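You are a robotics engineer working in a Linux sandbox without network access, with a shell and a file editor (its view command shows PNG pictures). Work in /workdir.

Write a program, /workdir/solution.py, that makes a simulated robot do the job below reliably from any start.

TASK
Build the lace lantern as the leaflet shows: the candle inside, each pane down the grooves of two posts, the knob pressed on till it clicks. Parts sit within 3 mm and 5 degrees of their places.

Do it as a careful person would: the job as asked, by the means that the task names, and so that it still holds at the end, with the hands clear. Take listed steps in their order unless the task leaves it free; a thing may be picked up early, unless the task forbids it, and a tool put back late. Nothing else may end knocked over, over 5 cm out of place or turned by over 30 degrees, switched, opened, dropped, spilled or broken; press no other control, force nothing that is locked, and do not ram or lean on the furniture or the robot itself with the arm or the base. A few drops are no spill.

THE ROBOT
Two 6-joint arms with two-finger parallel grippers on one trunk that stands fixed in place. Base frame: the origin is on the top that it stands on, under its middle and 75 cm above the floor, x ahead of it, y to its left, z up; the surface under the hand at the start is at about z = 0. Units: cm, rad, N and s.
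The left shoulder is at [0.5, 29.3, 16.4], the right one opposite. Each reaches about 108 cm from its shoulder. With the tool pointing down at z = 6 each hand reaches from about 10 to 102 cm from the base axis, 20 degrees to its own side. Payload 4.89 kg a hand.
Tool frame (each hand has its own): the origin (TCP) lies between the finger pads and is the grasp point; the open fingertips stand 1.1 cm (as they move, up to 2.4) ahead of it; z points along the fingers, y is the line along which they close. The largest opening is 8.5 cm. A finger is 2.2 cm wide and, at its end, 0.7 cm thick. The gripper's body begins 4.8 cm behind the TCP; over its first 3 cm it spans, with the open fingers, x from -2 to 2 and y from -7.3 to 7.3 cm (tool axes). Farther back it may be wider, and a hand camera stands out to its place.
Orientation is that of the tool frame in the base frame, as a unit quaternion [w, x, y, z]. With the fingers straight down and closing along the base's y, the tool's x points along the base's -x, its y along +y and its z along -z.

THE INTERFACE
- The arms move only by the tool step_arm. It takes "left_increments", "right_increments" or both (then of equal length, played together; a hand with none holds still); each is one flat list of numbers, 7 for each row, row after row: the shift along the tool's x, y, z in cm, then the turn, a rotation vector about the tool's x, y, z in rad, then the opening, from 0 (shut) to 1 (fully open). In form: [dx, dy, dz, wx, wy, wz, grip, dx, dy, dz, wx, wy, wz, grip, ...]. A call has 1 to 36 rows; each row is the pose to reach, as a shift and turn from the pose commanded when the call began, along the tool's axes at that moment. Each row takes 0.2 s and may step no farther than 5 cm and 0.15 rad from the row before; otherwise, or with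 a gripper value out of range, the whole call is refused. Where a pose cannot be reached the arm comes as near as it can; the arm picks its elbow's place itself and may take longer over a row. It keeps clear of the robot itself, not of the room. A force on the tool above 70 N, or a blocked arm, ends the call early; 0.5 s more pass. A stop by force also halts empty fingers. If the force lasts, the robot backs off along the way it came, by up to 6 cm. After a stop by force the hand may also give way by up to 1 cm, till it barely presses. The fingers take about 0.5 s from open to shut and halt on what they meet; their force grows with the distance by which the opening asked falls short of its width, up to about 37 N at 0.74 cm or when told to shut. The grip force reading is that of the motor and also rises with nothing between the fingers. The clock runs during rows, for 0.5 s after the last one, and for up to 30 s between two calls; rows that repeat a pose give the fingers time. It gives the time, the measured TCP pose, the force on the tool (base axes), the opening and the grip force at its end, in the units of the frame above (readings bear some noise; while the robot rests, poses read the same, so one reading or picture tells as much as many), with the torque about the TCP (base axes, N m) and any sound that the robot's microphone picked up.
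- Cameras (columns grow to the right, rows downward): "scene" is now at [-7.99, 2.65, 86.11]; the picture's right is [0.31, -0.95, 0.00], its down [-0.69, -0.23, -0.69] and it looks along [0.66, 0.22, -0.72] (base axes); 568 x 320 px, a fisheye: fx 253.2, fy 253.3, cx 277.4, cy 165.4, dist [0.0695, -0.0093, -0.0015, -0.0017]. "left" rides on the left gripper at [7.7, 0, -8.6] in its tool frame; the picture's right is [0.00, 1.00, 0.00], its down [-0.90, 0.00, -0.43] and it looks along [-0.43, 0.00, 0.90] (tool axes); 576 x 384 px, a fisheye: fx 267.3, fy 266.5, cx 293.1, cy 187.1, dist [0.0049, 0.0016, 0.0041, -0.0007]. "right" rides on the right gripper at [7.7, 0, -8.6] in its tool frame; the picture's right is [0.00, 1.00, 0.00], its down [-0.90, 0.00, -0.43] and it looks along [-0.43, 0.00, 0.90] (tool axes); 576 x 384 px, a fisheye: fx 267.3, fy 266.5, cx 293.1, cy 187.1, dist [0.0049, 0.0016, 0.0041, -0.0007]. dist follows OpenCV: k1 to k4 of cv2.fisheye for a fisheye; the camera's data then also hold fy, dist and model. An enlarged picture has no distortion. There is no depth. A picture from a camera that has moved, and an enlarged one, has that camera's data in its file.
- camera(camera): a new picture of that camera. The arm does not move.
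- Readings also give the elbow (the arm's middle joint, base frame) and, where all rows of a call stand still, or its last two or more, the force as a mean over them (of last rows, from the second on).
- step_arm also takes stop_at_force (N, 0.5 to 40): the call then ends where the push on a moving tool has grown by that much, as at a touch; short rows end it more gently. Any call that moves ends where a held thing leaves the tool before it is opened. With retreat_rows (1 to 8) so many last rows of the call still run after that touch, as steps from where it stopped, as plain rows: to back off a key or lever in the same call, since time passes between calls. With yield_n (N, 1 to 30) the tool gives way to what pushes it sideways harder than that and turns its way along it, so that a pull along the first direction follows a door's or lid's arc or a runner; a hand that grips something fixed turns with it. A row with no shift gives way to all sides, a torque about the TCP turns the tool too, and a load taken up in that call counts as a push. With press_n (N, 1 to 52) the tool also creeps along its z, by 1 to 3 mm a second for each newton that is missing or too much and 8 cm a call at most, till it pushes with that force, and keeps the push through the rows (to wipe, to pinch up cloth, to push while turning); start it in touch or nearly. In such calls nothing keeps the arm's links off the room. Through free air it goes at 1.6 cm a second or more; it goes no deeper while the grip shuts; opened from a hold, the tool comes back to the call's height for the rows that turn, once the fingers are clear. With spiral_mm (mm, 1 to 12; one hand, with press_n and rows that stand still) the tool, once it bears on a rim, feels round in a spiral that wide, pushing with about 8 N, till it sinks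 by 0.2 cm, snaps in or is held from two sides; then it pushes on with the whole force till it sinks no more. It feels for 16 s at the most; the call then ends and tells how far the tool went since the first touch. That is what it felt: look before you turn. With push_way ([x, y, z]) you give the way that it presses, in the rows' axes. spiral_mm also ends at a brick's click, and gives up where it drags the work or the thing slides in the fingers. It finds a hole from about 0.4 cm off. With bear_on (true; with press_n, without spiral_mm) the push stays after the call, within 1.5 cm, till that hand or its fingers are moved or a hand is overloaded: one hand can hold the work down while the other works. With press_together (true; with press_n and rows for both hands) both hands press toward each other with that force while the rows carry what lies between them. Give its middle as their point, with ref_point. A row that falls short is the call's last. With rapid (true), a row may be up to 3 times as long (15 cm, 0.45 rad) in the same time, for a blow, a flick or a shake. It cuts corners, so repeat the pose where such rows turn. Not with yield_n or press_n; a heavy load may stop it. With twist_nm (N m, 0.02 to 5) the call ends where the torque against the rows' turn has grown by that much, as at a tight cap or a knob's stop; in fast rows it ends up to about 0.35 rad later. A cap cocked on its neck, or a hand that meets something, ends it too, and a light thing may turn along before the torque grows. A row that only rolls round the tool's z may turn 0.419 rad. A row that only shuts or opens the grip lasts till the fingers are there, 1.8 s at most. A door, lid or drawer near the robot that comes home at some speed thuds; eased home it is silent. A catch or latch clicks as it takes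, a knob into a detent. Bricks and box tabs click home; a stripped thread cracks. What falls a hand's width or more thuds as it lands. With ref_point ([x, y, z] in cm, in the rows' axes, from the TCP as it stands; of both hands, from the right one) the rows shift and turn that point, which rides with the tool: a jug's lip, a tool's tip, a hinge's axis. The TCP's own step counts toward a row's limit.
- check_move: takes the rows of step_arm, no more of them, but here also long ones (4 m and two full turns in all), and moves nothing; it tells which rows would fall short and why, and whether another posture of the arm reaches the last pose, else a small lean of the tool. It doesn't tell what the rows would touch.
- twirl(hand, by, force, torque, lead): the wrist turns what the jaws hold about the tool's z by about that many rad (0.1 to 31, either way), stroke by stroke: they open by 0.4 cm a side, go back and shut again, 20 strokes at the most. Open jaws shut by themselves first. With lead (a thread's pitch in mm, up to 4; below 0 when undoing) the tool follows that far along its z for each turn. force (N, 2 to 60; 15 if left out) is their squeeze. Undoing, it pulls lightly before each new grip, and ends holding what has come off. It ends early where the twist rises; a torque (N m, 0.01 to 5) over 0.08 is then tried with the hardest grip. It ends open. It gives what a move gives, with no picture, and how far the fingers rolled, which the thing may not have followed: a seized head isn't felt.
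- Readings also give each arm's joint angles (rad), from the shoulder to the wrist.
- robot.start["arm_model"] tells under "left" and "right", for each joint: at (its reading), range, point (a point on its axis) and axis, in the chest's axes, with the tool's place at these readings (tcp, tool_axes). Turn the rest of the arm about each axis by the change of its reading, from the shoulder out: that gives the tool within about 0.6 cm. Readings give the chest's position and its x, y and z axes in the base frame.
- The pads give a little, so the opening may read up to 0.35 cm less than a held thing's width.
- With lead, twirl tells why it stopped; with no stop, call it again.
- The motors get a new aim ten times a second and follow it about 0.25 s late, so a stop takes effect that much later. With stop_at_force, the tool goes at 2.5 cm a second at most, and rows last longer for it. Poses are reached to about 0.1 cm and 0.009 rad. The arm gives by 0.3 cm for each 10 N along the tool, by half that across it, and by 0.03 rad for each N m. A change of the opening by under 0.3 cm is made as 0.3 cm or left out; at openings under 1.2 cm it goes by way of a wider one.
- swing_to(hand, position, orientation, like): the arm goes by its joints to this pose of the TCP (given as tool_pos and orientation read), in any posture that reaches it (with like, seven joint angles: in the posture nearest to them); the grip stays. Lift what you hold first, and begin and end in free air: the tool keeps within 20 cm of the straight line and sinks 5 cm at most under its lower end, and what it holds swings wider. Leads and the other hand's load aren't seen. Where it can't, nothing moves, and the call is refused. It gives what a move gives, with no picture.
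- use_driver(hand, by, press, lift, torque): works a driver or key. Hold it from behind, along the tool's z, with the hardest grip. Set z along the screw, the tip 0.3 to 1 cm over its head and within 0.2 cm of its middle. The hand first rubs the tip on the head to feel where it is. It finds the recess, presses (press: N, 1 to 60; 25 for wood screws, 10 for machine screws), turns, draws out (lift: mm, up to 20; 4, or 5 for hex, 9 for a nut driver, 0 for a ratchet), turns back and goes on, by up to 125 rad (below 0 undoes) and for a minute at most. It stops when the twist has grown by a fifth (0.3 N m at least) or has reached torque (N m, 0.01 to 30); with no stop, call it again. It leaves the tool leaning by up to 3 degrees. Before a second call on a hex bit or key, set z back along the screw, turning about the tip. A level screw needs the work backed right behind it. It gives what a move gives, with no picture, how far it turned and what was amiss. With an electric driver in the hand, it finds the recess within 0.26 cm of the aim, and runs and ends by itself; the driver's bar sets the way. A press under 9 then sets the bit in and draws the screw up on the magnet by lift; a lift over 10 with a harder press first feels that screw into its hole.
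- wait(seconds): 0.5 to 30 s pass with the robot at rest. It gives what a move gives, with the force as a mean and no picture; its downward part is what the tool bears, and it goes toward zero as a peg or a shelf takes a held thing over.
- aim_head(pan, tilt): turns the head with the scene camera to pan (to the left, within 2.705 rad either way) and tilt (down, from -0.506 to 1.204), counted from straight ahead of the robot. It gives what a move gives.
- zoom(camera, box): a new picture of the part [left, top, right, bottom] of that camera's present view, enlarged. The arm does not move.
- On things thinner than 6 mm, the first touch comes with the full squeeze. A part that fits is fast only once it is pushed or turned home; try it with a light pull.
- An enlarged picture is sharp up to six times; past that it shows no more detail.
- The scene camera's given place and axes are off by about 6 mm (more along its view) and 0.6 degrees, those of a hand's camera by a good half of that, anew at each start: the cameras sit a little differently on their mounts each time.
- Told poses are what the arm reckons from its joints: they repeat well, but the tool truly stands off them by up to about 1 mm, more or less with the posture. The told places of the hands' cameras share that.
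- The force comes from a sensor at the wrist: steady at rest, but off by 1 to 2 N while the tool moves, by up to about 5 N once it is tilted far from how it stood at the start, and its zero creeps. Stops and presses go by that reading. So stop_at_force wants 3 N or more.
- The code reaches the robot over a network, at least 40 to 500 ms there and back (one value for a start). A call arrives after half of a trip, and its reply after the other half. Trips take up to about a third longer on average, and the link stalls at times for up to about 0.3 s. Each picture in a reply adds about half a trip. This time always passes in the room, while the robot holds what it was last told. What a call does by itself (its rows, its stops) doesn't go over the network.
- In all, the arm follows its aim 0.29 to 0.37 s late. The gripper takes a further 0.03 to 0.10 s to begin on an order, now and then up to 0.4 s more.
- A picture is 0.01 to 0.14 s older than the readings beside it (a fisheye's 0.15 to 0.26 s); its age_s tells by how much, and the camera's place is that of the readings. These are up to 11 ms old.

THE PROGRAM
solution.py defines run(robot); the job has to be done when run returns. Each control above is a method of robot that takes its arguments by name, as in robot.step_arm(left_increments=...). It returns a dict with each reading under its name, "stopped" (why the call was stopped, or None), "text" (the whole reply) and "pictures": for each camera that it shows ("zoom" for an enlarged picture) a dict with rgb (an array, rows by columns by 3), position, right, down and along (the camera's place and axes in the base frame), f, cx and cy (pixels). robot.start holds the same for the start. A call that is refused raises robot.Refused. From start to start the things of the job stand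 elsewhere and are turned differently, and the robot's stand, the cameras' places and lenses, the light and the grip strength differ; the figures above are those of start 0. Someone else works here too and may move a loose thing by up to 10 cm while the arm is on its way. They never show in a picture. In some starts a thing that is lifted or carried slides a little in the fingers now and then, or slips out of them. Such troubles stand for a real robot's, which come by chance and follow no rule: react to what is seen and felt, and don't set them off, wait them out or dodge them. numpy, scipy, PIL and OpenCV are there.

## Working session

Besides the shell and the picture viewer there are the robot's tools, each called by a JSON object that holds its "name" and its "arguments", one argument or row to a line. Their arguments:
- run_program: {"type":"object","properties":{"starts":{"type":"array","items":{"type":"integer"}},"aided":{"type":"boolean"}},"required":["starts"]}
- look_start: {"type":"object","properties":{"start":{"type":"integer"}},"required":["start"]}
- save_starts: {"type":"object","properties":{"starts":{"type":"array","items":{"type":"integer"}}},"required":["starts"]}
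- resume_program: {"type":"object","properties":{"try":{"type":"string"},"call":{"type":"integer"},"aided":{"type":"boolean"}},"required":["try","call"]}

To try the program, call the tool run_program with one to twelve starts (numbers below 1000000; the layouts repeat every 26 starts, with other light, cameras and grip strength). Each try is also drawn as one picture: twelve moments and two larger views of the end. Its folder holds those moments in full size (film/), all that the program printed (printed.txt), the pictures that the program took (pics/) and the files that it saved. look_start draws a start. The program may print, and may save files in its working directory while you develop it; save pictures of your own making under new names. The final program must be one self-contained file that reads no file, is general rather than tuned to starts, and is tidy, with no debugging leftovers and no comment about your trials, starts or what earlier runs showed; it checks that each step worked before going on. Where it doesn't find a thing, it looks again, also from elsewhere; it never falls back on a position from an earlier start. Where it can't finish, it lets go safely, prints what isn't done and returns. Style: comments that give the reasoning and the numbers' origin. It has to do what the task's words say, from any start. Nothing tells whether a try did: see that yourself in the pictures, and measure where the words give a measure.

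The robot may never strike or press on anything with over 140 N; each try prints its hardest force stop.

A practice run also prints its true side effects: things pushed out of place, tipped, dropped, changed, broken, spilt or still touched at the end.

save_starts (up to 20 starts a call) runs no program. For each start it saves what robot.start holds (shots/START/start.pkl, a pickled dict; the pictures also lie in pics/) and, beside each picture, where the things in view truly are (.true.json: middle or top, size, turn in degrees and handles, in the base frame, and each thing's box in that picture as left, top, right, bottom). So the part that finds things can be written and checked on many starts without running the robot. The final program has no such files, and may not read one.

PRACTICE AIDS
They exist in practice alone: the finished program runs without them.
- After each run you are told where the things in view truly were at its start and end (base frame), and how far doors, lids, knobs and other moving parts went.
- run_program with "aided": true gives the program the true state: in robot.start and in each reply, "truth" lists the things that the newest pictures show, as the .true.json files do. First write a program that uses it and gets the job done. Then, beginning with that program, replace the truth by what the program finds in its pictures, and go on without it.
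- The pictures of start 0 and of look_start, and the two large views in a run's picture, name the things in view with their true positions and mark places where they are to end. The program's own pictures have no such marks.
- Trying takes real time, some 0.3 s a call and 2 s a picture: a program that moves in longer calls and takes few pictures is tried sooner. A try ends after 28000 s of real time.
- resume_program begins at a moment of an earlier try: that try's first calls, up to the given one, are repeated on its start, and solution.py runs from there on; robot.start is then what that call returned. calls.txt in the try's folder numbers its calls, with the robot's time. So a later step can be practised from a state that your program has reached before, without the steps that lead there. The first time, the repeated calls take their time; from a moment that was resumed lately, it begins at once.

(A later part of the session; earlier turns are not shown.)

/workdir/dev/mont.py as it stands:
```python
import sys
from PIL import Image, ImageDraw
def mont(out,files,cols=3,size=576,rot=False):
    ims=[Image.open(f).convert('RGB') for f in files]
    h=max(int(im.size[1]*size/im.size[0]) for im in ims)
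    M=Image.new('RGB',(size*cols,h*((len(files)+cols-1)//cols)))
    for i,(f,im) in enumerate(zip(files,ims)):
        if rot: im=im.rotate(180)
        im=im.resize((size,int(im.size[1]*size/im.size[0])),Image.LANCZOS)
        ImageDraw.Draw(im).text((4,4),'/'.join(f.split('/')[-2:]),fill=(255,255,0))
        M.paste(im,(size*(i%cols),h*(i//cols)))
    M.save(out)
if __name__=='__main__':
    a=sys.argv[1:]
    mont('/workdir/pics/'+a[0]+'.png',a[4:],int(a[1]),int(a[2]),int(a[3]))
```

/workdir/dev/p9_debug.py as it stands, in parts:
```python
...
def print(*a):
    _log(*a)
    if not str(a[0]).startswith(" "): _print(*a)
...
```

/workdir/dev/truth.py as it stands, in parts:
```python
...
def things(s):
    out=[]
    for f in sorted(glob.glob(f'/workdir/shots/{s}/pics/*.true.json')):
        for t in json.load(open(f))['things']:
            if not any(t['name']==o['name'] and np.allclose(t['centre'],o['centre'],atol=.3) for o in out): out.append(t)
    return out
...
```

{"name": "run_program", "arguments": {
  "starts": [6,13,15,18,20,21,25,26,27,28,29,30]
}}

```text
start 6: the program ran to its end; ended at 634 s after 438 calls; force stops 0; side effects: none; picture: runs/023_start6/film.png
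truly, at the start (base frame, cm): lantern base middle [17.1, -19.0, 1.1], turned -3.0 degrees; candle cup middle [9.3, 3.8, 0.9], turned 158.0 degrees; flameless candle middle [45.8, 26.7, 3.2], turned 77.0 degrees; corner post middle [23.4, 4.3, 8.0], turned -67.0 degrees; lace pane middle [31.5, -34.3, 6.6], turned -46.0 degrees; corner post middle [28.9, 6.7, 8.0], turned 23.0 degrees; lace pane middle [34.7, -31.1, 6.6], turned -46.0 degrees; corner post middle [25.7, -1.2, 8.0], turned -67.0 degrees; lace pane middle [38.0, -28.0, 6.6], turned -46.0 degrees; corner post middle [31.3, 1.2, 8.0], turned -157.0 degrees; lace pane middle [41.2, -24.9, 6.6], turned -46.0 degrees; top frame middle [39.5, 9.6, 0.6], turned -75.0 degrees; lantern roof middle [30.1, -59.0, 3.5], turned -42.0 degrees; roof knob middle [33.9, -46.0, 1.6], turned 24.0 degrees; leaflet middle [61.5, -9.4, 13.3], turned -87.0 degrees; post board middle [27.3, 2.7, 1.1], turned -67.0 degrees
truly, at the end (base frame, cm): lantern base middle [17.1, -19.0, 1.1], turned -3.0 degrees; candle cup middle [17.1, -19.0, 2.5], turned 124.0 degrees; flameless candle middle [17.0, -19.0, 5.6], turned 14.0 degrees; corner post middle [22.1, -24.4, 8.0], turned 87.0 degrees; lace pane middle [31.6, -33.3, 6.6], turned -51.0 degrees; corner post middle [11.7, -24.0, 8.0], turned -3.0 degrees; lace pane middle [35.1, -30.4, 6.6], turned -51.0 degrees; corner post middle [12.1, -13.6, 8.0], turned -93.0 degrees; lace pane middle [38.5, -27.4, 6.6], turned -51.0 degrees; corner post middle [22.5, -14.1, 8.0], turned 178.0 degrees; lace pane middle [45.7, -29.2, 6.4], turned -52.0 degrees; top frame middle [39.5, 9.6, 0.6], turned -75.0 degrees; lantern roof middle [23.5, 27.5, 3.5], turned 78.0 degrees;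 roof knob middle [33.9, -46.0, 1.6], turned 24.0 degrees; pane rack middle [36.8, -28.8, 1.5], turned -51.0 degrees; leaflet middle [61.5, -9.4, 13.3], turned -87.0 degrees
Trying again: the pane doesn't show in the hand.
Trying again: the pane doesn't show in the hand.
Trying again: the pane has turned in the fingers.
Trying again: the pane doesn't go home.
Trying again: the pane doesn't go home.
Trying again: the pane doesn't show in the hand.
Trying again: the pane doesn't show in the hand.
Trying again: the pane doesn't show in the hand.
Stopped: the pane doesn't show in the hand.
Not built in: pane, frame, roof, knob.
END real 472 cpu 68 pics 120

start 13: the program ran to its end; ended at 487 s after 307 calls; force stops 0; side effects: none; picture: runs/023_start13/film.png
truly, at the start (base frame, cm): lantern base middle [30.5, 2.8, 1.1], turned -79.0 degrees; candle cup middle [18.3, 32.6, 0.9], turned -80.0 degrees; flameless candle middle [49.4, 42.6, 3.2], turned 179.0 degrees; corner post middle [13.6, 18.9, 8.0], turned -98.0 degrees; lace pane middle [29.8, -24.8, 6.6], turned -48.0 degrees; corner post middle [19.5, 18.1, 8.0], turned -8.0 degrees; lace pane middle [33.1, -21.8, 6.6], turned -48.0 degrees; corner post middle [12.7, 13.0, 8.0], turned -98.0 degrees; lace pane middle [36.5, -18.8, 6.6], turned -48.0 degrees; corner post middle [18.7, 12.1, 8.0], turned 172.0 degrees; lace pane middle [39.8, -15.7, 6.6], turned -48.0 degrees; top frame middle [38.2, 23.7, 0.6], turned -79.0 degrees; lantern roof middle [23.2, -38.4, 3.5], turned -178.0 degrees; roof knob middle [35.4, -32.1, 1.6], turned -103.0 degrees; leaflet middle [58.1, 5.2, 13.3], turned -81.0 degrees; pane rack middle [34.8, -20.3, 1.5], turned -48.0 degrees
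truly, at the end (base frame, cm): lantern base middle [30.5, 2.8, 1.1], turned -79.0 degrees; candle cup middle [30.5, 2.8, 2.5], turned -99.0 degrees; flameless candle middle [30.5, 2.9, 5.6], turned 130.0 degrees; corner post middle [36.6, -1.3, 8.0], turned 102.0 degrees; lace pane middle [35.6, 3.8, 8.2], turned -79.0 degrees; corner post middle [26.4, -3.2, 8.0], turned 11.0 degrees; lace pane middle [31.5, -2.3, 8.2], turned 11.0 degrees; corner post middle [24.4, 7.0, 8.0], turned -79.0 degrees; lace pane middle [29.5, 7.9, 8.2], turned 11.0 degrees; lace pane middle [25.4, 1.9, 8.2], turned -79.0 degrees; top frame middle [30.5, 2.8, 14.8], turned -79.0 degrees; lantern roof middle [30.5, 2.7, 18.1], turned -169.0 degrees; roof knob middle [30.5, 2.7, 22.2], turned -92.0 degrees; leaflet middle [58.1, 5.2, 13.3], turned -81.0 degrees; post board middle [16.1, 15.5, 1.1], turned -98.0 degrees; pane rack middle [34.8, -20.2, 1.5], turned -48.0 degrees
The lantern is built, and the knob has clicked.
END real 318 cpu 32 pics 86

start 15: the program ran to its end; ended at 405 s after 258 calls; force stops 0; side effects: none; picture: runs/023_start15/film.png
truly, at the start (base frame, cm): lantern base middle [16.1, -13.9, 1.1], turned -41.0 degrees; candle cup middle [14.5, 2.7, 0.9], turned -80.0 degrees; flameless candle middle [38.3, 38.5, 3.2], turned -74.0 degrees; corner post middle [17.5, 16.6, 8.0], turned -63.0 degrees; lace pane middle [30.6, -26.6, 6.6], turned -84.0 degrees; corner post middle [22.9, 19.4, 8.0], turned 27.0 degrees; lace pane middle [35.0, -26.2, 6.6], turned -84.0 degrees; corner post middle [20.3, 11.3, 8.0], turned -63.0 degrees; lace pane middle [39.5, -25.7, 6.6], turned -84.0 degrees; corner post middle [25.6, 14.0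, 8.0], turned -153.0 degrees; lace pane middle [44.0, -25.3, 6.6], turned -84.0 degrees; top frame middle [38.2, 16.6, 0.6], turned -79.0 degrees; lantern roof middle [59.9, -40.3, 3.5], turned -47.0 degrees; roof knob middle [16.6, -38.3, 1.6], turned 9.0 degrees; leaflet middle [60.2, -0.8, 13.3], turned -81.0 degrees; pane rack middle [37.3, -26.0, 1.5], turned -84.0 degrees
truly, at the end (base frame, cm): lantern base middle [16.1, -13.9, 1.1], turned -41.0 degrees; candle cup middle [16.1, -13.9, 2.5], turned -91.0 degrees; flameless candle middle [16.0, -13.8, 5.6], turned -145.0 degrees; corner post middle [8.6, -14.7, 8.0], turned -41.0 degrees; lace pane middle [20.0, -17.4, 8.2], turned -131.0 degrees; corner post middle [16.6, -21.4, 8.0], turned 49.0 degrees; lace pane middle [19.7, -9.8, 8.2], turned -42.0 degrees; corner post middle [15.7, -6.3, 8.0], turned -131.0 degrees; lace pane middle [12.6, -18.2, 8.2], turned -40.0 degrees; corner post middle [23.6, -13.3, 8.0], turned 139.0 degrees; lace pane middle [12.0, -10.4, 10.3], turned -133.0 degrees; top frame middle [38.2, 16.6, 0.6], turned -79.0 degrees; lantern roof middle [59.9, -40.3, 3.5], turned -47.0 degrees; roof knob middle [16.6, -38.3, 1.6], turned 9.0 degrees; post board middle [21.4, 15.3, 1.1], turned -63.0 degrees; pane rack middle [37.1, -26.0, 1.5], turned -84.0 degrees
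Trying again: the pane doesn't show in its place.
Stopped: the pane is lost.
Not built in: pane, frame, roof, knob.
END real 288 cpu 28 pics 75

start 18: the program ran to its end; ended at 541 s after 365 calls; force stops 0; side effects: none; picture: runs/023_start18/film.png
truly, at the start (base frame, cm): lantern base middle [17.8, -10.5, 1.1], turned 25.0 degrees; candle cup middle [16.5, 27.7, 0.9], turned 19.0 degrees; flameless candle middle [2.8, 15.7, 3.2], turned -152.0 degrees; corner post middle [18.9, 16.5, 8.0], turned -66.0 degrees; lace pane middle [31.7, -22.3, 6.6], turned -62.0 degrees; corner post middle [24.4, 18.9, 8.0], turned 24.0 degrees; lace pane middle [35.6, -20.2, 6.6], turned -62.0 degrees; corner post middle [21.3, 11.0, 8.0], turned -66.0 degrees; lace pane middle [39.6, -18.1, 6.6], turned -62.0 degrees; corner post middle [26.8, 13.4, 8.0], turned -156.0 degrees; lace pane middle [43.6, -15.9, 6.6], turned -62.0 degrees; top frame middle [38.2, 16.6, 0.6], turned -79.0 degrees; lantern roof middle [53.8, -33.1, 3.5], turned 126.0 degrees; roof knob middle [21.9, -37.6, 1.6], turned 128.0 degrees; leaflet middle [61.0, 2.2, 13.3], turned -77.0 degrees
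truly, at the end (base frame, cm): lantern base middle [17.8, -10.5, 1.1], turned 25.0 degrees; candle cup middle [17.8, -10.5, 2.5], turned 45.0 degrees; flameless candle middle [17.7, -10.5, 5.6], turned -157.0 degrees; corner post middle [10.9, -8.0, 8.0], turned -65.0 degrees; lace pane middle [13.1, -12.7, 8.2], turned -65.0 degrees; corner post middle [15.3, -17.4, 8.0], turned 25.0 degrees; lace pane middle [22.5, -8.2, 8.2], turned -64.0 degrees; corner post middle [24.7, -13.0, 8.0], turned 115.0 degrees; lace pane middle [15.6, -5.8, 8.2], turned 25.0 degrees; corner post middle [20.3, -3.5, 8.0], turned -155.0 degrees; lace pane middle [20.0, -15.1, 8.2], turned 25.0 degrees; top frame middle [17.8, -10.5, 14.8], turned -155.0 degrees; lantern roof middle [17.8, -10.5, 18.1], turned 115.0 degrees; roof knob middle [17.8, -10.5, 22.2], turned -177.0 degrees; pane rack middle [37.0, -19.4, 1.5], turned -62.0 degrees
Trying again: the post doesn't show in the hand.
Trying again: the pane doesn't show in the hand.
Trying again: the pane has turned in the fingers.
Trying again: the pane doesn't show in the hand.
Trying again: the right arm has no clear way.
The lantern is built, and the knob has clicked.
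END real 390 cpu 41 pics 99

start 20: the program ran to its end; ended at 423 s after 296 calls; force stops 0; side effects: none; picture: runs/023_start20/film.png
truly, at the start (base frame, cm): lantern base middle [30.5, -4.2, 1.1], turned -79.0 degrees; candle cup middle [21.5, 24.9, 0.9], turned -28.0 degrees; flameless candle middle [8.1, 22.3, 3.2], turned 60.0 degrees; corner post middle [11.5, 7.5, 8.0], turned -65.0 degrees; lace pane middle [27.0, -22.8, 6.6], turned -68.0 degrees; corner post middle [16.9, 10.1, 8.0], turned 25.0 degrees; lace pane middle [31.2, -21.1, 6.6], turned -68.0 degrees; corner post middle [14.0, 2.1, 8.0], turned -65.0 degrees; lace pane middle [35.4, -19.4, 6.6], turned -68.0 degrees; corner post middle [19.5, 4.7, 8.0], turned -155.0 degrees; lace pane middle [39.5, -17.7, 6.6], turned -68.0 degrees; top frame middle [38.2, 16.6, 0.6], turned -79.0 degrees; lantern roof middle [41.7, -41.9, 3.5], turned 85.0 degrees; roof knob middle [47.8, -27.3, 1.6], turned 137.0 degrees; leaflet middle [59.9, 0.0, 13.3], turned -80.0 degrees; pane rack middle [33.3, -20.3, 1.5], turned -68.0 degrees
truly, at the end (base frame, cm): lantern base middle [30.5, -4.2, 1.1], turned -79.0 degrees; candle cup middle [30.5, -4.2, 2.5], turned -78.0 degrees; flameless candle middle [30.5, -4.3, 5.6], turned 11.0 degrees; corner post middle [36.6, -8.3, 8.0], turned 101.0 degrees; lace pane middle [31.5, -9.3, 8.2], turned 11.0 degrees; corner post middle [26.4, -10.3, 8.0], turned 11.0 degrees; lace pane middle [29.5, 0.8, 8.2], turned 11.0 degrees; corner post middle [24.4, -0.1, 8.0], turned -79.0 degrees; lace pane middle [25.4, -5.2, 8.2], turned -79.0 degrees; corner post middle [34.6, 1.9, 8.0], turned -168.0 degrees; lace pane middle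 [35.6, -3.2, 8.2], turned -79.0 degrees; top frame middle [30.5, -4.3, 14.8], turned -79.0 degrees; lantern roof middle [30.5, -4.2, 18.1], turned -169.0 degrees; roof knob middle [30.5, -4.2, 22.2], turned 179.0 degrees; pane rack middle [33.3, -20.3, 1.5], turned -68.0 degrees; leaflet middle [42.6, 98.0, 13.3], turned -79.0 degrees
The lantern is built, and the knob has clicked.
END real 285 cpu 31 pics 81

start 21: the program ran to its end; ended at 525 s after 318 calls; force stops 0; side effects: none; picture: runs/023_start21/film.png
truly, at the start (base frame, cm): lantern base middle [14.6, -6.6, 1.1], turned -42.0 degrees; candle cup middle [23.6, 32.2, 0.9], turned -124.0 degrees; flameless candle middle [8.3, 8.1, 3.2], turned 36.0 degrees; corner post middle [17.1, 18.8, 8.0], turned -93.0 degrees; lace pane middle [25.9, -24.2, 6.6], turned -58.0 degrees; corner post middle [23.0, 18.5, 8.0], turned -3.0 degrees; lace pane middle [29.7, -21.8, 6.6], turned -58.0 degrees; corner post middle [16.7, 12.9, 8.0], turned -93.0 degrees; lace pane middle [33.5, -19.4, 6.6], turned -58.0 degrees; corner post middle [22.7, 12.5, 8.0], turned 177.0 degrees; lace pane middle [37.3, -17.0, 6.6], turned -58.0 degrees; top frame middle [37.4, 9.5, 0.6], turned -62.0 degrees; lantern roof middle [48.4, -25.2, 3.5], turned -51.0 degrees; roof knob middle [30.9, -4.3, 1.6], turned 104.0 degrees; leaflet middle [61.3, 1.8, 13.3], turned -79.0 degrees; pane rack middle [31.6, -20.6, 1.5], turned -58.0 degrees
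truly, at the end (base frame, cm): lantern base middle [14.6, -6.6, 1.1], turned -42.0 degrees; candle cup middle [14.7, -6.5, 2.5], turned -76.0 degrees; flameless candle middle [14.7, -6.5, 5.6], turned 51.0 degrees; corner post middle [7.2, -6.9, 8.0], turned -42.0 degrees; lace pane middle [10.8, -3.0, 8.2], turned 47.0 degrees; corner post middle [15.0, -13.9, 8.0], turned 48.0 degrees; lace pane middle [18.4, -10.1, 8.2], turned -133.0 degrees; corner post middle [14.2, 0.8, 8.0], turned -132.0 degrees; lace pane middle [18.1, -2.8, 8.2], turned -42.0 degrees; corner post middle [21.9, -6.2, 8.0], turned 138.0 degrees; lace pane middle [11.1, -10.4, 8.2], turned -43.0 degrees; top frame middle [14.6, -6.6, 14.8], turned -42.0 degrees; lantern roof middle [14.6, -6.6, 18.1], turned -42.0 degrees; roof knob middle [14.6, -6.6, 22.2], turned 122.0 degrees; pane rack middle [31.7, -20.6, 1.5], turned -58.0 degrees; post board middle [19.9, 15.7, 1.1], turned -93.0 degrees
Trying again: the candle isn't where it was.
The lantern is built, and the knob has clicked.
END real 337 cpu 35 pics 95

start 25: the program ran to its end; ended at 25 s after 36 calls; force stops 0; side effects: none; picture: runs/023_start25/film.png
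truly, at the start (base frame, cm): lantern base middle [23.4, -4.2, 1.1], turned -79.0 degrees; candle cup middle [-8.2, 20.3, 0.9], turned -53.0 degrees; flameless candle middle [16.5, 37.4, 3.2], turned -68.0 degrees; corner post middle [11.3, 20.2, 8.0], turned -90.0 degrees; lace pane middle [7.5, -12.3, 6.6], turned -108.0 degrees; corner post middle [17.3, 20.1, 8.0], turned 0.0 degrees; lace pane middle [11.6, -13.7, 6.6], turned -108.0 degrees; corner post middle [11.3, 14.2, 8.0], turned -90.0 degrees; lace pane middle [14.4, -18.8, 6.6], turned -108.0 degrees; corner post middle [17.3, 14.1, 8.0], turned 180.0 degrees; lace pane middle [19.0, -19.4, 6.6], turned -108.0 degrees; top frame middle [31.1, 16.6, 0.6], turned -79.0 degrees; lantern roof middle [33.4, -37.7, 3.5], turned 100.0 degrees; roof knob middle [42.4, -23.6, 1.6], turned 64.0 degrees; leaflet middle [54.1, 0.5, 13.3], turned -80.0 degrees
truly, at the end (base frame, cm): lantern base middle [23.4, -4.2, 1.1], turned -79.0 degrees; candle cup middle [-8.2, 20.3, 0.9], turned -53.0 degrees; flameless candle middle [16.5, 37.4, 3.2], turned -68.0 degrees; corner post middle [11.3, 20.2, 8.0], turned -90.0 degrees; lace pane middle [7.5, -12.3, 6.6], turned -108.0 degrees; corner post middle [17.3, 20.1, 8.0], turned 0.0 degrees; lace pane middle [11.6, -13.7, 6.6], turned -108.0 degrees; corner post middle [11.3, 14.2, 8.0], turned -90.0 degrees; lace pane middle [14.4, -18.8, 6.6], turned -108.0 degrees; corner post middle [17.3, 14.1, 8.0], turned 180.0 degrees; lace pane middle [19.0, -19.4, 6.6], turned -108.0 degrees; top frame middle [31.1, 16.6, 0.6], turned -79.0 degrees; lantern roof middle [33.4, -37.7, 3.5], turned 100.0 degrees; roof knob middle [42.4, -23.6, 1.6], turned 64.0 degrees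; post board middle [14.3, 17.1, 1.1], turned -90.0 degrees
Trying again: no arm can bring the pane to the lantern.
Trying again: no arm can bring the pane to the lantern.
Trying again: no arm can bring the pane to the lantern.
Trying again: no arm can bring the pane to the lantern.
Trying again: no arm can bring the pane to the lantern.
Trying again: no arm can bring the pane to the lantern.
Trying again: no arm can bring the pane to the lantern.
Trying again: no arm can bring the pane to the lantern.
Stopped: no arm can bring the pane to the lantern.
Not built in: cup, candle, post, pane, frame, roof, knob.
END real 47 cpu 7 pics 27

start 26: the program ran to its end; ended at 497 s after 302 calls; force stops 0; side effects: none; picture: runs/023_start26/film.png
truly, at the start (base frame, cm): lantern base middle [30.0, -4.9, 1.1], turned -59.0 degrees; candle cup middle [21.5, 34.7, 0.9], turned -117.0 degrees; flameless candle middle [12.3, 28.4, 3.2], turned 175.0 degrees; corner post middle [11.4, 8.7, 8.0], turned -55.0 degrees; lace pane middle [27.3, -31.8, 6.6], turned -54.0 degrees; corner post middle [16.3, 12.2, 8.0], turned 35.0 degrees; lace pane middle [30.9, -29.2, 6.6], turned -54.0 degrees; corner post middle [14.8, 3.8, 8.0], turned -55.0 degrees; lace pane middle [34.6, -26.5, 6.6], turned -54.0 degrees; corner post middle [19.7, 7.2, 8.0], turned -145.0 degrees; lace pane middle [38.2, -23.9, 6.6], turned -54.0 degrees; top frame middle [38.2, 16.6, 0.6], turned -79.0 degrees; lantern roof middle [49.1, -40.3, 3.5], turned -32.0 degrees; roof knob middle [20.9, -14.7, 1.6], turned -156.0 degrees; leaflet middle [58.4, 5.2, 13.3], turned -80.0 degrees; pane rack middle [32.8, -27.8, 1.5], turned -54.0 degrees
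truly, at the end (base frame, cm): lantern base middle [30.0, -4.9, 1.1], turned -59.0 degrees; candle cup middle [29.9, -4.9, 2.5], turned -146.0 degrees; lace pane middle [32.7, -9.4, 8.2], turned 31.0 degrees; corner post middle [28.2, -12.0, 8.0], turned 31.0 degrees; lace pane middle [27.3, -0.5, 8.2], turned 31.0 degrees; corner post middle [22.9, -3.1, 8.0], turned -60.0 degrees; lace pane middle [25.5, -7.6, 8.2], turned -59.0 degrees; corner post middle [31.8, 2.2, 8.0], turned -149.0 degrees; lace pane middle [34.4, -2.2, 8.2], turned -59.0 degrees; top frame middle [30.0, -4.9, 14.8], turned -59.0 degrees; lantern roof middle [30.1, -4.9, 18.1], turned 31.0 degrees; roof knob middle [30.1, -4.9, 22.2], turned -155.0 degrees; leaflet middle [58.4, 5.2, 13.3], turned -80.0 degrees; post board middle [15.6, 8.0, 1.1], turned -55.0 degrees
The lantern is built, and the knob has clicked.
END real 317 cpu 33 pics 85

start 27: the program ran to its end; ended at 553 s after 386 calls; force stops 0; side effects: none; picture: runs/023_start27/film.png
truly, at the start (base frame, cm): lantern base middle [30.5, -4.2, 1.1], turned -79.0 degrees; candle cup middle [13.4, 29.4, 0.9], turned -164.0 degrees; flameless candle middle [7.1, 22.5, 3.2], turned 37.0 degrees; corner post middle [14.0, 12.2, 8.0], turned -97.0 degrees; lace pane middle [26.4, -23.7, 6.6], turned -81.0 degrees; corner post middle [20.0, 11.4, 8.0], turned -7.0 degrees; lace pane middle [30.8, -23.0, 6.6], turned -81.0 degrees; corner post middle [13.3, 6.2, 8.0], turned -97.0 degrees; lace pane middle [35.3, -22.3, 6.6], turned -81.0 degrees; corner post middle [19.2, 5.5, 8.0], turned 173.0 degrees; lace pane middle [39.7, -21.6, 6.6], turned -81.0 degrees; top frame middle [37.9, 21.9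, 0.6], turned -63.0 degrees; lantern roof middle [43.7, -36.6, 3.5], turned -149.0 degrees; roof knob middle [15.1, -26.6, 1.6], turned -10.0 degrees; leaflet middle [60.2, -1.3, 13.3], turned -80.0 degrees; pane rack middle [33.0, -22.7, 1.5], turned -81.0 degrees
truly, at the end (base frame, cm): lantern base middle [30.5, -4.2, 1.1], turned -79.0 degrees; flameless candle middle [30.6, -4.3, 5.6], turned -12.0 degrees; corner post middle [36.6, -8.3, 8.0], turned 101.0 degrees; lace pane middle [31.5, -9.3, 8.2], turned 11.0 degrees; corner post middle [26.4, -10.3, 8.0], turned 11.0 degrees; lace pane middle [29.5, 0.9, 8.2], turned 11.0 degrees; corner post middle [24.4, -0.1, 8.0], turned -80.0 degrees; lace pane middle [25.4, -5.3, 8.2], turned -79.0 degrees; corner post middle [34.6, 1.9, 8.0], turned -169.0 degrees; lace pane middle [35.5, -3.2, 8.2], turned -79.0 degrees; top frame middle [30.6, -4.3, 14.8], turned -79.0 degrees; lantern roof middle [30.6, -4.2, 18.1], turned -169.0 degrees; roof knob middle [30.6, -4.2, 22.2], turned 1.0 degrees; post board middle [16.6, 8.6, 1.1], turned -97.0 degrees; leaflet middle [60.2, -1.3, 13.3], turned -80.0 degrees; pane rack middle [33.0, -22.7, 1.5], turned -81.0 degrees
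Trying again: the cup isn't where it was.
Trying again: the base isn't where it was.
The lantern is built, and the knob has clicked.
END real 404 cpu 57 pics 142

start 28: the program ran to its end; ended at 430 s after 306 calls; force stops 0; side effects: none; picture: runs/023_start28/film.png
truly, at the start (base frame, cm): lantern base middle [30.5, -11.3, 1.1], turned -79.0 degrees; candle cup middle [24.2, 26.6, 0.9], turned 2.0 degrees; flameless candle middle [12.9, 27.2, 3.2], turned 18.0 degrees; corner post middle [16.6, 12.0, 8.0], turned -107.0 degrees; lace pane middle [26.5, -30.1, 6.6], turned -79.0 degrees; corner post middle [22.3, 10.3, 8.0], turned -17.0 degrees; lace pane middle [30.9, -29.3, 6.6], turned -79.0 degrees; corner post middle [14.8, 6.3, 8.0], turned -107.0 degrees; lace pane middle [35.3, -28.4, 6.6], turned -79.0 degrees; corner post middle [20.6, 4.5, 8.0], turned 163.0 degrees; lace pane middle [39.7, -27.6, 6.6], turned -79.0 degrees; top frame middle [39.4, 11.0, 0.6], turned -77.0 degrees; lantern roof middle [32.4, -54.4, 3.5], turned -127.0 degrees; roof knob middle [7.9, -17.0, 1.6], turned -172.0 degrees; leaflet middle [62.2, -13.8, 13.3], turned -75.0 degrees; pane rack middle [33.1, -28.9, 1.5], turned -79.0 degrees
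truly, at the end (base frame, cm): lantern base middle [30.5, -11.3, 1.1], turned -79.0 degrees; candle cup middle [30.6, -11.3, 2.5], turned -17.0 degrees; flameless candle middle [30.6, -11.4, 5.6], turned -29.0 degrees; corner post middle [26.4, -17.4, 8.0], turned 11.0 degrees; lace pane middle [31.5, -16.3, 8.2], turned 11.0 degrees; corner post middle [24.4, -7.2, 8.0], turned -79.0 degrees; lace pane middle [29.5, -6.2, 8.2], turned 11.0 degrees; corner post middle [34.7, -5.2, 8.0], turned -169.0 degrees; lace pane middle [35.6, -10.3, 8.2], turned -79.0 degrees; corner post middle [36.6, -15.4, 8.0], turned 101.0 degrees; lace pane middle [25.4, -12.3, 8.2], turned -79.0 degrees; top frame middle [30.5, -11.3, 14.8], turned -79.0 degrees; lantern roof middle [30.5, -11.3, 18.1], turned -80.0 degrees; roof knob middle [30.5, -11.3, 22.2], turned 169.0 degrees; pane rack middle [33.2, -28.9, 1.5], turned -79.0 degrees; leaflet middle [62.2, -13.8, 13.3], turned -75.0 degrees
The lantern is built, and the knob has clicked.
END real 304 cpu 33 pics 84

start 29: the program ran to its end; ended at 66 s after 96 calls; force stops 0; side effects: none; picture: runs/023_start29/film.png
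truly, at the start (base frame, cm): lantern base middle [7.7, -15.7, 1.1], turned 48.0 degrees; candle cup middle [0.8, 23.6, 0.9], turned -62.0 degrees; flameless candle middle [21.6, -3.6, 3.2], turned -98.0 degrees; corner post middle [13.4, 14.6, 8.0], turned -77.0 degrees; lace pane middle [22.7, -29.8, 6.6], turned -70.0 degrees; corner post middle [19.2, 15.9, 8.0], turned 13.0 degrees; lace pane middle [26.9, -28.3, 6.6], turned -70.0 degrees; corner post middle [14.7, 8.7, 8.0], turned -77.0 degrees; lace pane middle [31.2, -26.7, 6.6], turned -70.0 degrees; corner post middle [20.6, 10.1, 8.0], turned -167.0 degrees; lace pane middle [35.4, -25.1, 6.6], turned -70.0 degrees; top frame middle [30.7, 17.3, 0.6], turned -85.0 degrees; lantern roof middle [35.7, -47.0, 3.5], turned 88.0 degrees; roof knob middle [38.6, -18.6, 1.6], turned -121.0 degrees; leaflet middle [54.1, 3.3, 13.3], turned -78.0 degrees; pane rack middle [29.1, -27.5, 1.5], turned -70.0 degrees
truly, at the end (base frame, cm): lantern base middle [7.7, -15.7, 1.1], turned 48.0 degrees; candle cup middle [0.8, 23.6, 0.9], turned -62.0 degrees; flameless candle middle [21.6, -3.6, 3.2], turned -98.0 degrees; corner post middle [13.4, 14.6, 8.0], turned -77.0 degrees; lace pane middle [22.7, -29.8, 6.6], turned -70.0 degrees; corner post middle [19.2, 15.9, 8.0], turned 13.0 degrees; lace pane middle [26.9, -28.3, 6.6], turned -70.0 degrees; corner post middle [14.7, 8.7, 8.0], turned -77.0 degrees; lace pane middle [31.2, -26.7, 6.6], turned -70.0 degrees; corner post middle [20.6, 10.1, 8.0], turned -167.0 degrees; lace pane middle [35.4, -25.1, 6.6], turned -70.0 degrees; top frame middle [30.7, 17.3, 0.6], turned -85.0 degrees; lantern roof middle [35.7, -47.0, 3.5], turned 88.0 degrees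; roof knob middle [38.6, -18.6, 1.6], turned -121.0 degrees; end cap middle [9.6, 66.9, 1.3], turned -79.0 degrees; yellow spool middle [2.1, 60.9, 1.1], turned -79.0 degrees
Trying again: the cup isn't where it was.
Trying again: the cup isn't where it was.
Trying again: the cup isn't where it was.
Trying again: the cup isn't where it was.
Trying again: the cup isn't where it was.
Trying again: the cup isn't where it was.
Trying again: the cup isn't where it was.
Trying again: the cup isn't where it was.
Stopped: the cup isn't where it was.
Not built in: cup, candle, post, pane, frame, roof, knob.
END real 96 cpu 14 pics 67

start 30: the program ran to its end; ended at 524 s after 302 calls; force stops 0; side effects: none; picture: runs/023_start30/film.png
truly, at the start (base frame, cm): lantern base middle [32.4, -2.4, 1.1], turned -59.0 degrees; candle cup middle [13.1, 30.1, 0.9], turned -93.0 degrees; flameless candle middle [28.6, 16.3, 3.2], turned -16.0 degrees; corner post middle [9.9, 11.2, 8.0], turned -73.0 degrees; lace pane middle [24.5, -19.1, 6.6], turned -110.0 degrees; corner post middle [15.6, 13.0, 8.0], turned 17.0 degrees; lace pane middle [28.8, -20.6, 6.6], turned -110.0 degrees; corner post middle [11.7, 5.5, 8.0], turned -73.0 degrees; lace pane middle [33.0, -22.1, 6.6], turned -110.0 degrees; corner post middle [17.4, 7.3, 8.0], turned -163.0 degrees; lace pane middle [37.2, -23.6, 6.6], turned -110.0 degrees; top frame middle [42.8, 24.2, 0.6], turned -36.0 degrees; lantern roof middle [53.6, -38.9, 3.5], turned -158.0 degrees; roof knob middle [23.8, -32.4, 1.6], turned -117.0 degrees; leaflet middle [58.4, -7.2, 13.3], turned -65.0 degrees; pane rack middle [30.9, -21.3, 1.5], turned -110.0 degrees
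truly, at the end (base frame, cm): lantern base middle [32.4, -2.4, 1.1], turned -59.0 degrees; candle cup middle [32.4, -2.4, 2.5], turned -93.0 degrees; flameless candle middle [32.4, -2.4, 5.6], turned -46.0 degrees; corner post middle [39.5, -4.2, 8.0], turned 121.0 degrees; lace pane middle [35.1, -6.8, 8.2], turned -149.0 degrees; corner post middle [30.6, -9.5, 8.0], turned 31.0 degrees; lace pane middle [29.8, 2.1, 8.2], turned 31.0 degrees; corner post middle [25.3, -0.5, 8.0], turned -60.0 degrees; corner post middle [34.2, 4.8, 8.0], turned -150.0 degrees; lace pane middle [27.9, -5.0, 8.2], turned -59.0 degrees; top frame middle [32.4, -2.4, 14.8], turned -60.0 degrees; lantern roof middle [32.4, -2.4, 18.1], turned -149.0 degrees; roof knob middle [32.4, -2.4, 22.2], turned -86.0 degrees; leaflet middle [58.4, -7.2, 13.3], turned -65.0 degrees; pane rack middle [30.9, -21.3, 1.5], turned -110.0 degrees; post board middle [13.7, 9.2, 1.1], turned -73.0 degrees
Trying again: the left arm has no clear way.
The lantern is built, and the knob has clicked.
END real 315 cpu 33 pics 83
```

```bash
cd /workdir/runs; cut -c1-175 023_start25/log.txt | head -30; echo; grep -v faces 023_start29/log.txt | cut -c1-175 | sed -n 16,44p
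```

```text
   0.0 c1   locate#1 p1 finger padsx1 fit 0.85 col 0.00 d [ 0.02 -0.11  0.11] [-0.  0. -0.] -> [55.06 10.70 27.81 yaw -180.0 tilt 0.0]
   0.0 c3 mount left [ 0.11  0.08 -0.1 ] [ 1.96 -0.8  -0.77] trust 0.84
   0.0 c4   locate#2 p4 finger padsx1 fit 0.87 col 0.00 d [ 0.15  0.37 -0.05] [-2.  2.  2.] -> [65.20 -27.83 27.22 yaw 179.9 tilt 0.2]
   0.0 c6 mount right [-0.37  0.09  0.12] [-1.01 -1.06 -3.28] trust 0.87
   3.0 c7 scan scene missing ['leaflet', 'base', 'frame', 'pane rack', 'post board', 'roof', 'candle', 'cup', 'knob']
   3.0 c9   anding#3 p8 leafletx1 fit 0.50 col 0.94 d [ 0.25 -1.42 -0.07] [ 0.  0. 59.] -> [53.12 1.11 -0.07 yaw -80.8 tilt 0.0]
   3.0 c10   anding#4 p9 basex1 fit 0.28 col 0.49 d [-0.5  -0.79  0.  ] [  0.   0. -49.] -> [-14.80 -49.89 0.00 yaw 11.0 tilt 0.0]
   3.0 c11   anding#5 p10 basex1 fit 0.64 col 0.80 d [-0.69 -0.73 -0.02] [  0.   0. 189.] -> [22.31 -3.23 -0.02 yaw 10.8 tilt 0.0]
   3.0 c12   anding#6 p11 framex1 fit 0.70 col 0.94 d [ 0.27 -0.13 -0.42] [ 0.  0. 68.] -> [30.28 17.41 -0.42 yaw 10.8 tilt 0.0]
   3.0 c13   anding#7 p12 pane rackx5 fit 0.16 col 0.61 d [1.15 4.96 0.02] [ 0.  0. 38.] -> [12.59 -18.67 0.02 yaw 160.3 tilt 0.0]
   3.0 c14   anding#8 p13 post boardx5 fit 0.68 col 0.81 d [-0.43 -0.59 -0.26] [ 0.  0. -5.] -> [13.57 17.91 -0.26 yaw -0.3 tilt 0.0]
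   3.0 c15   anding#9 p14 roofx1 fit 0.57 col 0.94 d [-0.06 -0.41 -0.15] [   0.    0. -195.] -> [32.08 -36.40 -0.15 yaw 9.5 tilt 0.0]
   3.0 c16   anding#10 p15 candlex1 fit 0.21 col 0.49 d [-0.04  0.91 -0.01] [0. 0. 0.] -> [-11.04 -38.59 -0.01 yaw 0.0 tilt 0.0]
   3.0 c17   anding#11 p16 candlex1 fit 0.16 col 0.26 d [ 0.81  0.96 -0.  ] [0. 0. 0.] -> [-18.19 -40.04 -0.00 yaw 0.0 tilt 0.0]
   3.0 c18   anding#12 p17 candlex1 fit 0.10 col 0.29 d [-1.5  -0.67 -0.  ] [0. 0. 0.] -> [59.00 27.33 -0.00 yaw 0.0 tilt 0.0]
   3.0 c19   anding#13 p18 cupx1 fit 0.36 col 0.82 d [0.54 0.27 0.01] [0. 0. 0.] -> [1.54 61.77 0.01 yaw 0.0 tilt 0.0]
   3.0 c20   anding#14 p19 knobx1 fit 0.51 col 0.92 d [ 0.01 -0.48 -0.02] [0. 0. 0.] -> [41.01 -22.48 -0.02 yaw 0.0 tilt 0.0]
  10.9 c22 scan left missing ['pane rack', 'candle', 'cup']
  10.9 c24   anding#15 p21 pane rackx5 fit 0.58 col 0.89 d [-2.14  0.08 -0.1 ] [  0.   0. -61.] -> [12.89 -17.05 -0.10 yaw 72.1 tilt 0.0]
  10.9 c25   anding#16 p22 candlex1 fit 0.74 col 0.93 d [-0.11  0.44 -0.13] [0. 0. 0.] -> [16.39 37.44 -0.13 yaw 0.0 tilt 0.0]
  15.6 c27 scan left missing ['cup']
  15.6 c28 scan scene missing ['cup']
  21.2 c31 scan right missing ['cup']
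  24.1 c34 scan right missing ['cup']
  24.1 c36   anding#17 p27 cupx1 fit 0.74 col 0.94 d [0.08 0.31 0.01] [0. 0. 0.] -> [-8.42 20.31 0.01 yaw 0.0 tilt 0.0]
  24.1 c36 Trying again: no arm can bring the pane to the lantern.
  24.1 c36 Trying again: no arm can bring the pane to the lantern.
  24.1 c36 Trying again: no arm can bring the pane to the lantern.
  24.1 c36 Trying again: no arm can bring the pane to the lantern.
  24.1 c36 Trying again: no arm can bring the pane to the lantern.

   2.4 c19   anding#13 p18 knobx1 fit 0.56 col 0.88 d [-0.17 -0.13 -0.02] [0. 0. 0.] -> [37.83 -18.63 -0.02 yaw 0.0 tilt 0.0]
   9.0 c21 scan left missing ['base', 'frame', 'pane rack']
   9.0 c23   anding#14 p20 basex1 fit 0.88 col 0.80 d [0.26 0.08 0.01] [ 0.  0. -9.] -> [7.61 -15.75 0.01 yaw 47.6 tilt 0.0]
   9.0 c24   anding#15 p21 framex1 fit 0.83 col 0.94 d [ 0.28  0.17 -0.04] [   0.    0. -265.] -> [30.70 17.26 -0.04 yaw 5.5 tilt 0.0]
   9.0 c25   anding#16 p22 pane rackx5 fit 0.77 col 0.97 d [-1.58 -0.15  0.04] [  0.   0. 128.] -> [29.01 -27.50 0.04 yaw 110.5 tilt 0.0]
  20.1 c29 STATE cup
  20.1 c29 fetch cup left [1.57 60.44 2.88 yaw -120.0 tilt 14.3]
  25.6 c32   anding#17 p23 cupx1 fit 0.21 col 0.76 d [0.93 0.71 0.01] [0. 0. 0.] -> [2.31 60.82 0.01 yaw 0.0 tilt 0.0]
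  25.6 c33   anding#18 p24 cupx1 fit 0.36 col 0.76 d [-0.21 -0.08  0.02] [0. 0. 0.] -> [2.09 60.75 0.03 yaw 0.0 tilt 0.0]
  25.6 c33 scan left missing ['cup']
  25.6 c35   anding#19 p26 cupx1 fit 0.23 col 0.76 d [ 0.35 -0.14  0.02] [0. 0. 0.] -> [2.35 60.86 0.02 yaw 0.0 tilt 0.0]
  25.6 c35 scan scene missing ['cup']
  25.6 c37   anding#20 p28 cupx1 fit 0.47 col 0.80 d [0.38 0.13 0.02] [0. 0. 0.] -> [1.38 60.13 0.02 yaw 0.0 tilt 0.0]
  25.6 c37 Trying again: the cup isn't where it was.
  25.6 c37 STATE cup
  25.6 c37 fetch cup left [1.38 60.51 2.88 yaw -90.0 tilt 14.3]
  29.4 c40   anding#21 p29 cupx1 fit 0.29 col 0.82 d [ 0.79  0.64 -0.02] [0. 0. 0.] -> [2.17 60.77 -0.02 yaw 0.0 tilt 0.0]
  29.4 c41   anding#22 p30 cupx1 fit 0.36 col 0.80 d [0.02 0.   0.02] [0. 0. 0.] -> [2.20 60.77 0.00 yaw 0.0 tilt 0.0]
  29.4 c41 scan left missing ['cup']
  29.4 c43   anding#23 p32 cupx1 fit 0.22 col 0.76 d [ 0.31 -0.14  0.01] [0. 0. 0.] -> [2.31 60.86 0.01 yaw 0.0 tilt 0.0]
  29.4 c43 scan scene missing ['cup']
  29.4 c45   anding#24 p34 cupx1 fit 0.49 col 0.80 d [ 0.36 -0.4   0.02] [0. 0. 0.] -> [1.36 60.10 0.02 yaw 0.0 tilt 0.0]
  29.4 c45 Trying again: the cup isn't where it was.
  29.4 c45 STATE cup
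  29.4 c45 fetch cup left [1.36 60.48 2.88 yaw 90.0 tilt 14.3]
  38.1 c50   anding#25 p35 cupx1 fit 0.21 col 0.82 d [0.89 0.73 0.01] [0. 0. 0.] -> [2.25 60.83 0.01 yaw 0.0 tilt 0.0]
  38.1 c51   anding#26 p36 cupx1 fit 0.28 col 0.82 d [-0.1   0.04  0.04] [0. 0. 0.] -> [2.14 60.86 0.04 yaw 0.0 tilt 0.0]
  38.1 c51 scan left missing ['cup']
  38.1 c53   anding#27 p38 cupx1 fit 0.25 col 0.62 d [ 0.14  0.82 -0.07] [0. 0. 0.] -> [2.14 61.82 -0.07 yaw 0.0 tilt 0.0]
```

```bash
cd /workdir/dev; python3 truth.py | cut -c1-100
```

```text
0 [] [(-6.8, 0.0), (-2.4, 0.0), (2.2, 0.0), (6.7, 0.0)] 0.407 -0.414 [1.562, 1.571] [1.756, 1.571] [
1 [] [(-6.7, 0.1), (-2.2, 0.1), (2.3, 0.1), (6.8, 0.1)] 0.476 -0.243 [1.606, 1.571] [1.763, 1.571] [
2 [] [(-6.7, -0.1), (-2.2, -0.0), (2.3, -0.1), (6.7, -0.0)] 0.578 -0.838 [1.74, 1.571] [1.728, 1.573
3 [] [(-6.8, -0.0), (-2.3, -0.0), (2.2, -0.0), (6.7, -0.1)] 0.628 -0.632 [1.674, 1.571] [1.299, 1.57
4 [] [(-6.8, 0.1), (-2.2, 0.1), (2.2, 0.0), (6.7, 0.0)] 0.276 -0.225 [1.667, 1.571] [1.669, 1.567] [
5 [] [(-6.8, 0.0), (-2.3, -0.0), (2.2, -0.0), (6.7, -0.1)] 0.703 -0.579 [1.583, 1.571] [1.724, 1.571
6 ['pane rack'] [] 0.709 -0.504 [1.574, 1.571] [1.635, 1.571] [6.0, 42.0, 0.0] [0.0, 0.01, 16.39]
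7 [] [(-6.8, -0.0), (-2.3, -0.0), (2.3, -0.0), (6.7, -0.1)] 0.326 -0.389 [1.616, 1.571] [1.794, 1.57
8 ['pane rack'] [] 0.749 -0.658 [1.625, 1.571] [1.691, 1.571] [6.0, 42.0, 0.0] [0.01, -0.01, 16.4]
9 [] [(-6.7, -0.0), (-2.2, 0.0), (2.3, -0.1), (6.8, 0.0)] 0.541 -0.513 [1.564, 1.571] [1.335, 1.571]
10 ['pane rack'] [] 0.438 -0.298 [1.789, 1.571] [1.698, 1.571] [6.0, 42.0, 0.0] [-0.0, -0.0, 16.39]
11 [] [(-6.6, -0.0), (-2.0, 0.0), (2.5, 0.1), (7.0, 0.2)] 0.358 0.059 [1.726, 1.571] [1.538, 1.573] 
12 [] [(-6.7, 0.0), (-2.3, 0.0), (2.3, -0.0), (6.7, -0.0)] 0.735 -0.504 [1.573, 1.569] [1.665, 1.569
13 [] [(-6.7, -0.0), (-2.3, -0.0), (2.3, 0.0), (6.8, -0.1)] 0.236 -0.229 [1.805, 1.571] [1.756, 1.57
14 [] [(-6.8, 0.1), (-2.3, 0.0), (2.2, 0.0), (6.7, -0.1)] 0.469 -0.635 [1.763, 1.571] [1.773, 1.571]
15 [] [(-6.7, -0.1), (-2.3, -0.0), (2.2, -0.1), (6.7, 0.0)] 0.403 -0.543 [1.574, 1.571] [1.553, 1.57
16 ['pane rack'] [] 0.253 -0.206 [1.773, 1.571] [1.682, 1.571] [6.0, 42.0, 0.0] [0.01, -0.01, 16.41]
17 [] [(-6.7, 0.1), (-2.2, 0.0), (2.3, 0.1), (6.8, 0.1)] 0.492 -0.555 [1.527, 1.571] [1.648, 1.571] 
18 ['pane rack'] [] 0.295 -0.442 [1.569, 1.571] [1.676, 1.571] [6.0, 42.0, 0.0] [-0.0, 0.01, 16.42]
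19 [] [(-6.8, 0.1), (-2.3, 0.0), (2.2, 0.1), (6.7, 0.0)] 0.466 -0.101 [1.744, 1.571] [1.534, 1.569] 
20 [] [(-6.8, -0.0), (-2.2, -0.0), (2.3, -0.0), (6.7, -0.1)] 0.668 -0.597 [1.56, 1.571] [1.744, 1.57
21 [] [(-6.7, 0.0), (-2.2, 0.0), (2.2, -0.0), (6.7, -0.0)] 0.239 -0.288 [1.663, 1.571] [1.723, 1.571
22 ['pane rack'] [] 0.606 -0.826 [1.798, 1.571] [1.428, 1.573] [6.0, 42.0, 0.0] [-0.01, -0.0, 16.39]
23 ['flameless candle'] [(-6.8, 0.0), (-2.3, -0.0), (2.2, -0.0), (6.7, -0.1)] 0.295 -0.176 [1.761, 1
24 [] [(-6.8, -0.1), (-2.2, 0.0), (2.2, -0.0), (6.8, -0.0)] 0.398 -0.309 [1.627, 1.571] [1.719, 1.57
25 ['pane rack'] [] 0.333 0.007 [1.724, 1.571] [1.728, 1.571] [6.0, 42.0, 0.0] [-0.01, -0.0, 16.4]
Counter({'corner post': 104, 'lace pane': 104, 'lantern base': 26, 'candle cup': 26, 'top frame': 26
```

```bash
cd /workdir/dev; python3 -c "
from truth import *
for s in (25,3):
  print(s,[(t['name'][:9],t['centre'],t['yaw']) for t in things(s) if 'pane' in t['name'] or 'base' in t['name'] or 'cup' in t['name']])
"; python3 mont.py m1 3 560 0 ../runs/023_start25/L015.jpg ../runs/023_start25/L007.jpg ../runs/023_start25/pics/000_scene.png ../runs/023_start29/L018.jpg ../runs/023_start29/L020.jpg ../runs/023_start29/pics/000_scene.png
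```

```text
25 [('lantern b', [23.4, -4.2, 1.1], -79.0), ('candle cu', [-8.2, 20.3, 0.9], -53.0), ('lace pane', [7.5, -12.3, 6.6], -108.0), ('lace pane', [11.6, -13.7, 6.6], -108.0), ('lace pane', [14.4, -18.8, 6.6], -108.0), ('lace pane', [19.0, -19.4, 6.6], -108.0)]
3 [('lantern b', [7.7, -15.7, 1.1], 48.0), ('candle cu', [0.8, 23.6, 0.9], -62.0), ('lace pane', [22.7, -29.8, 6.6], -70.0), ('lace pane', [26.9, -28.3, 6.6], -70.0), ('lace pane', [31.2, -26.7, 6.6], -70.0), ('lace pane', [35.4, -25.1, 6.6], -70.0), ('pane rack', [29.1, -27.5, 1.5], -70.0)]
```

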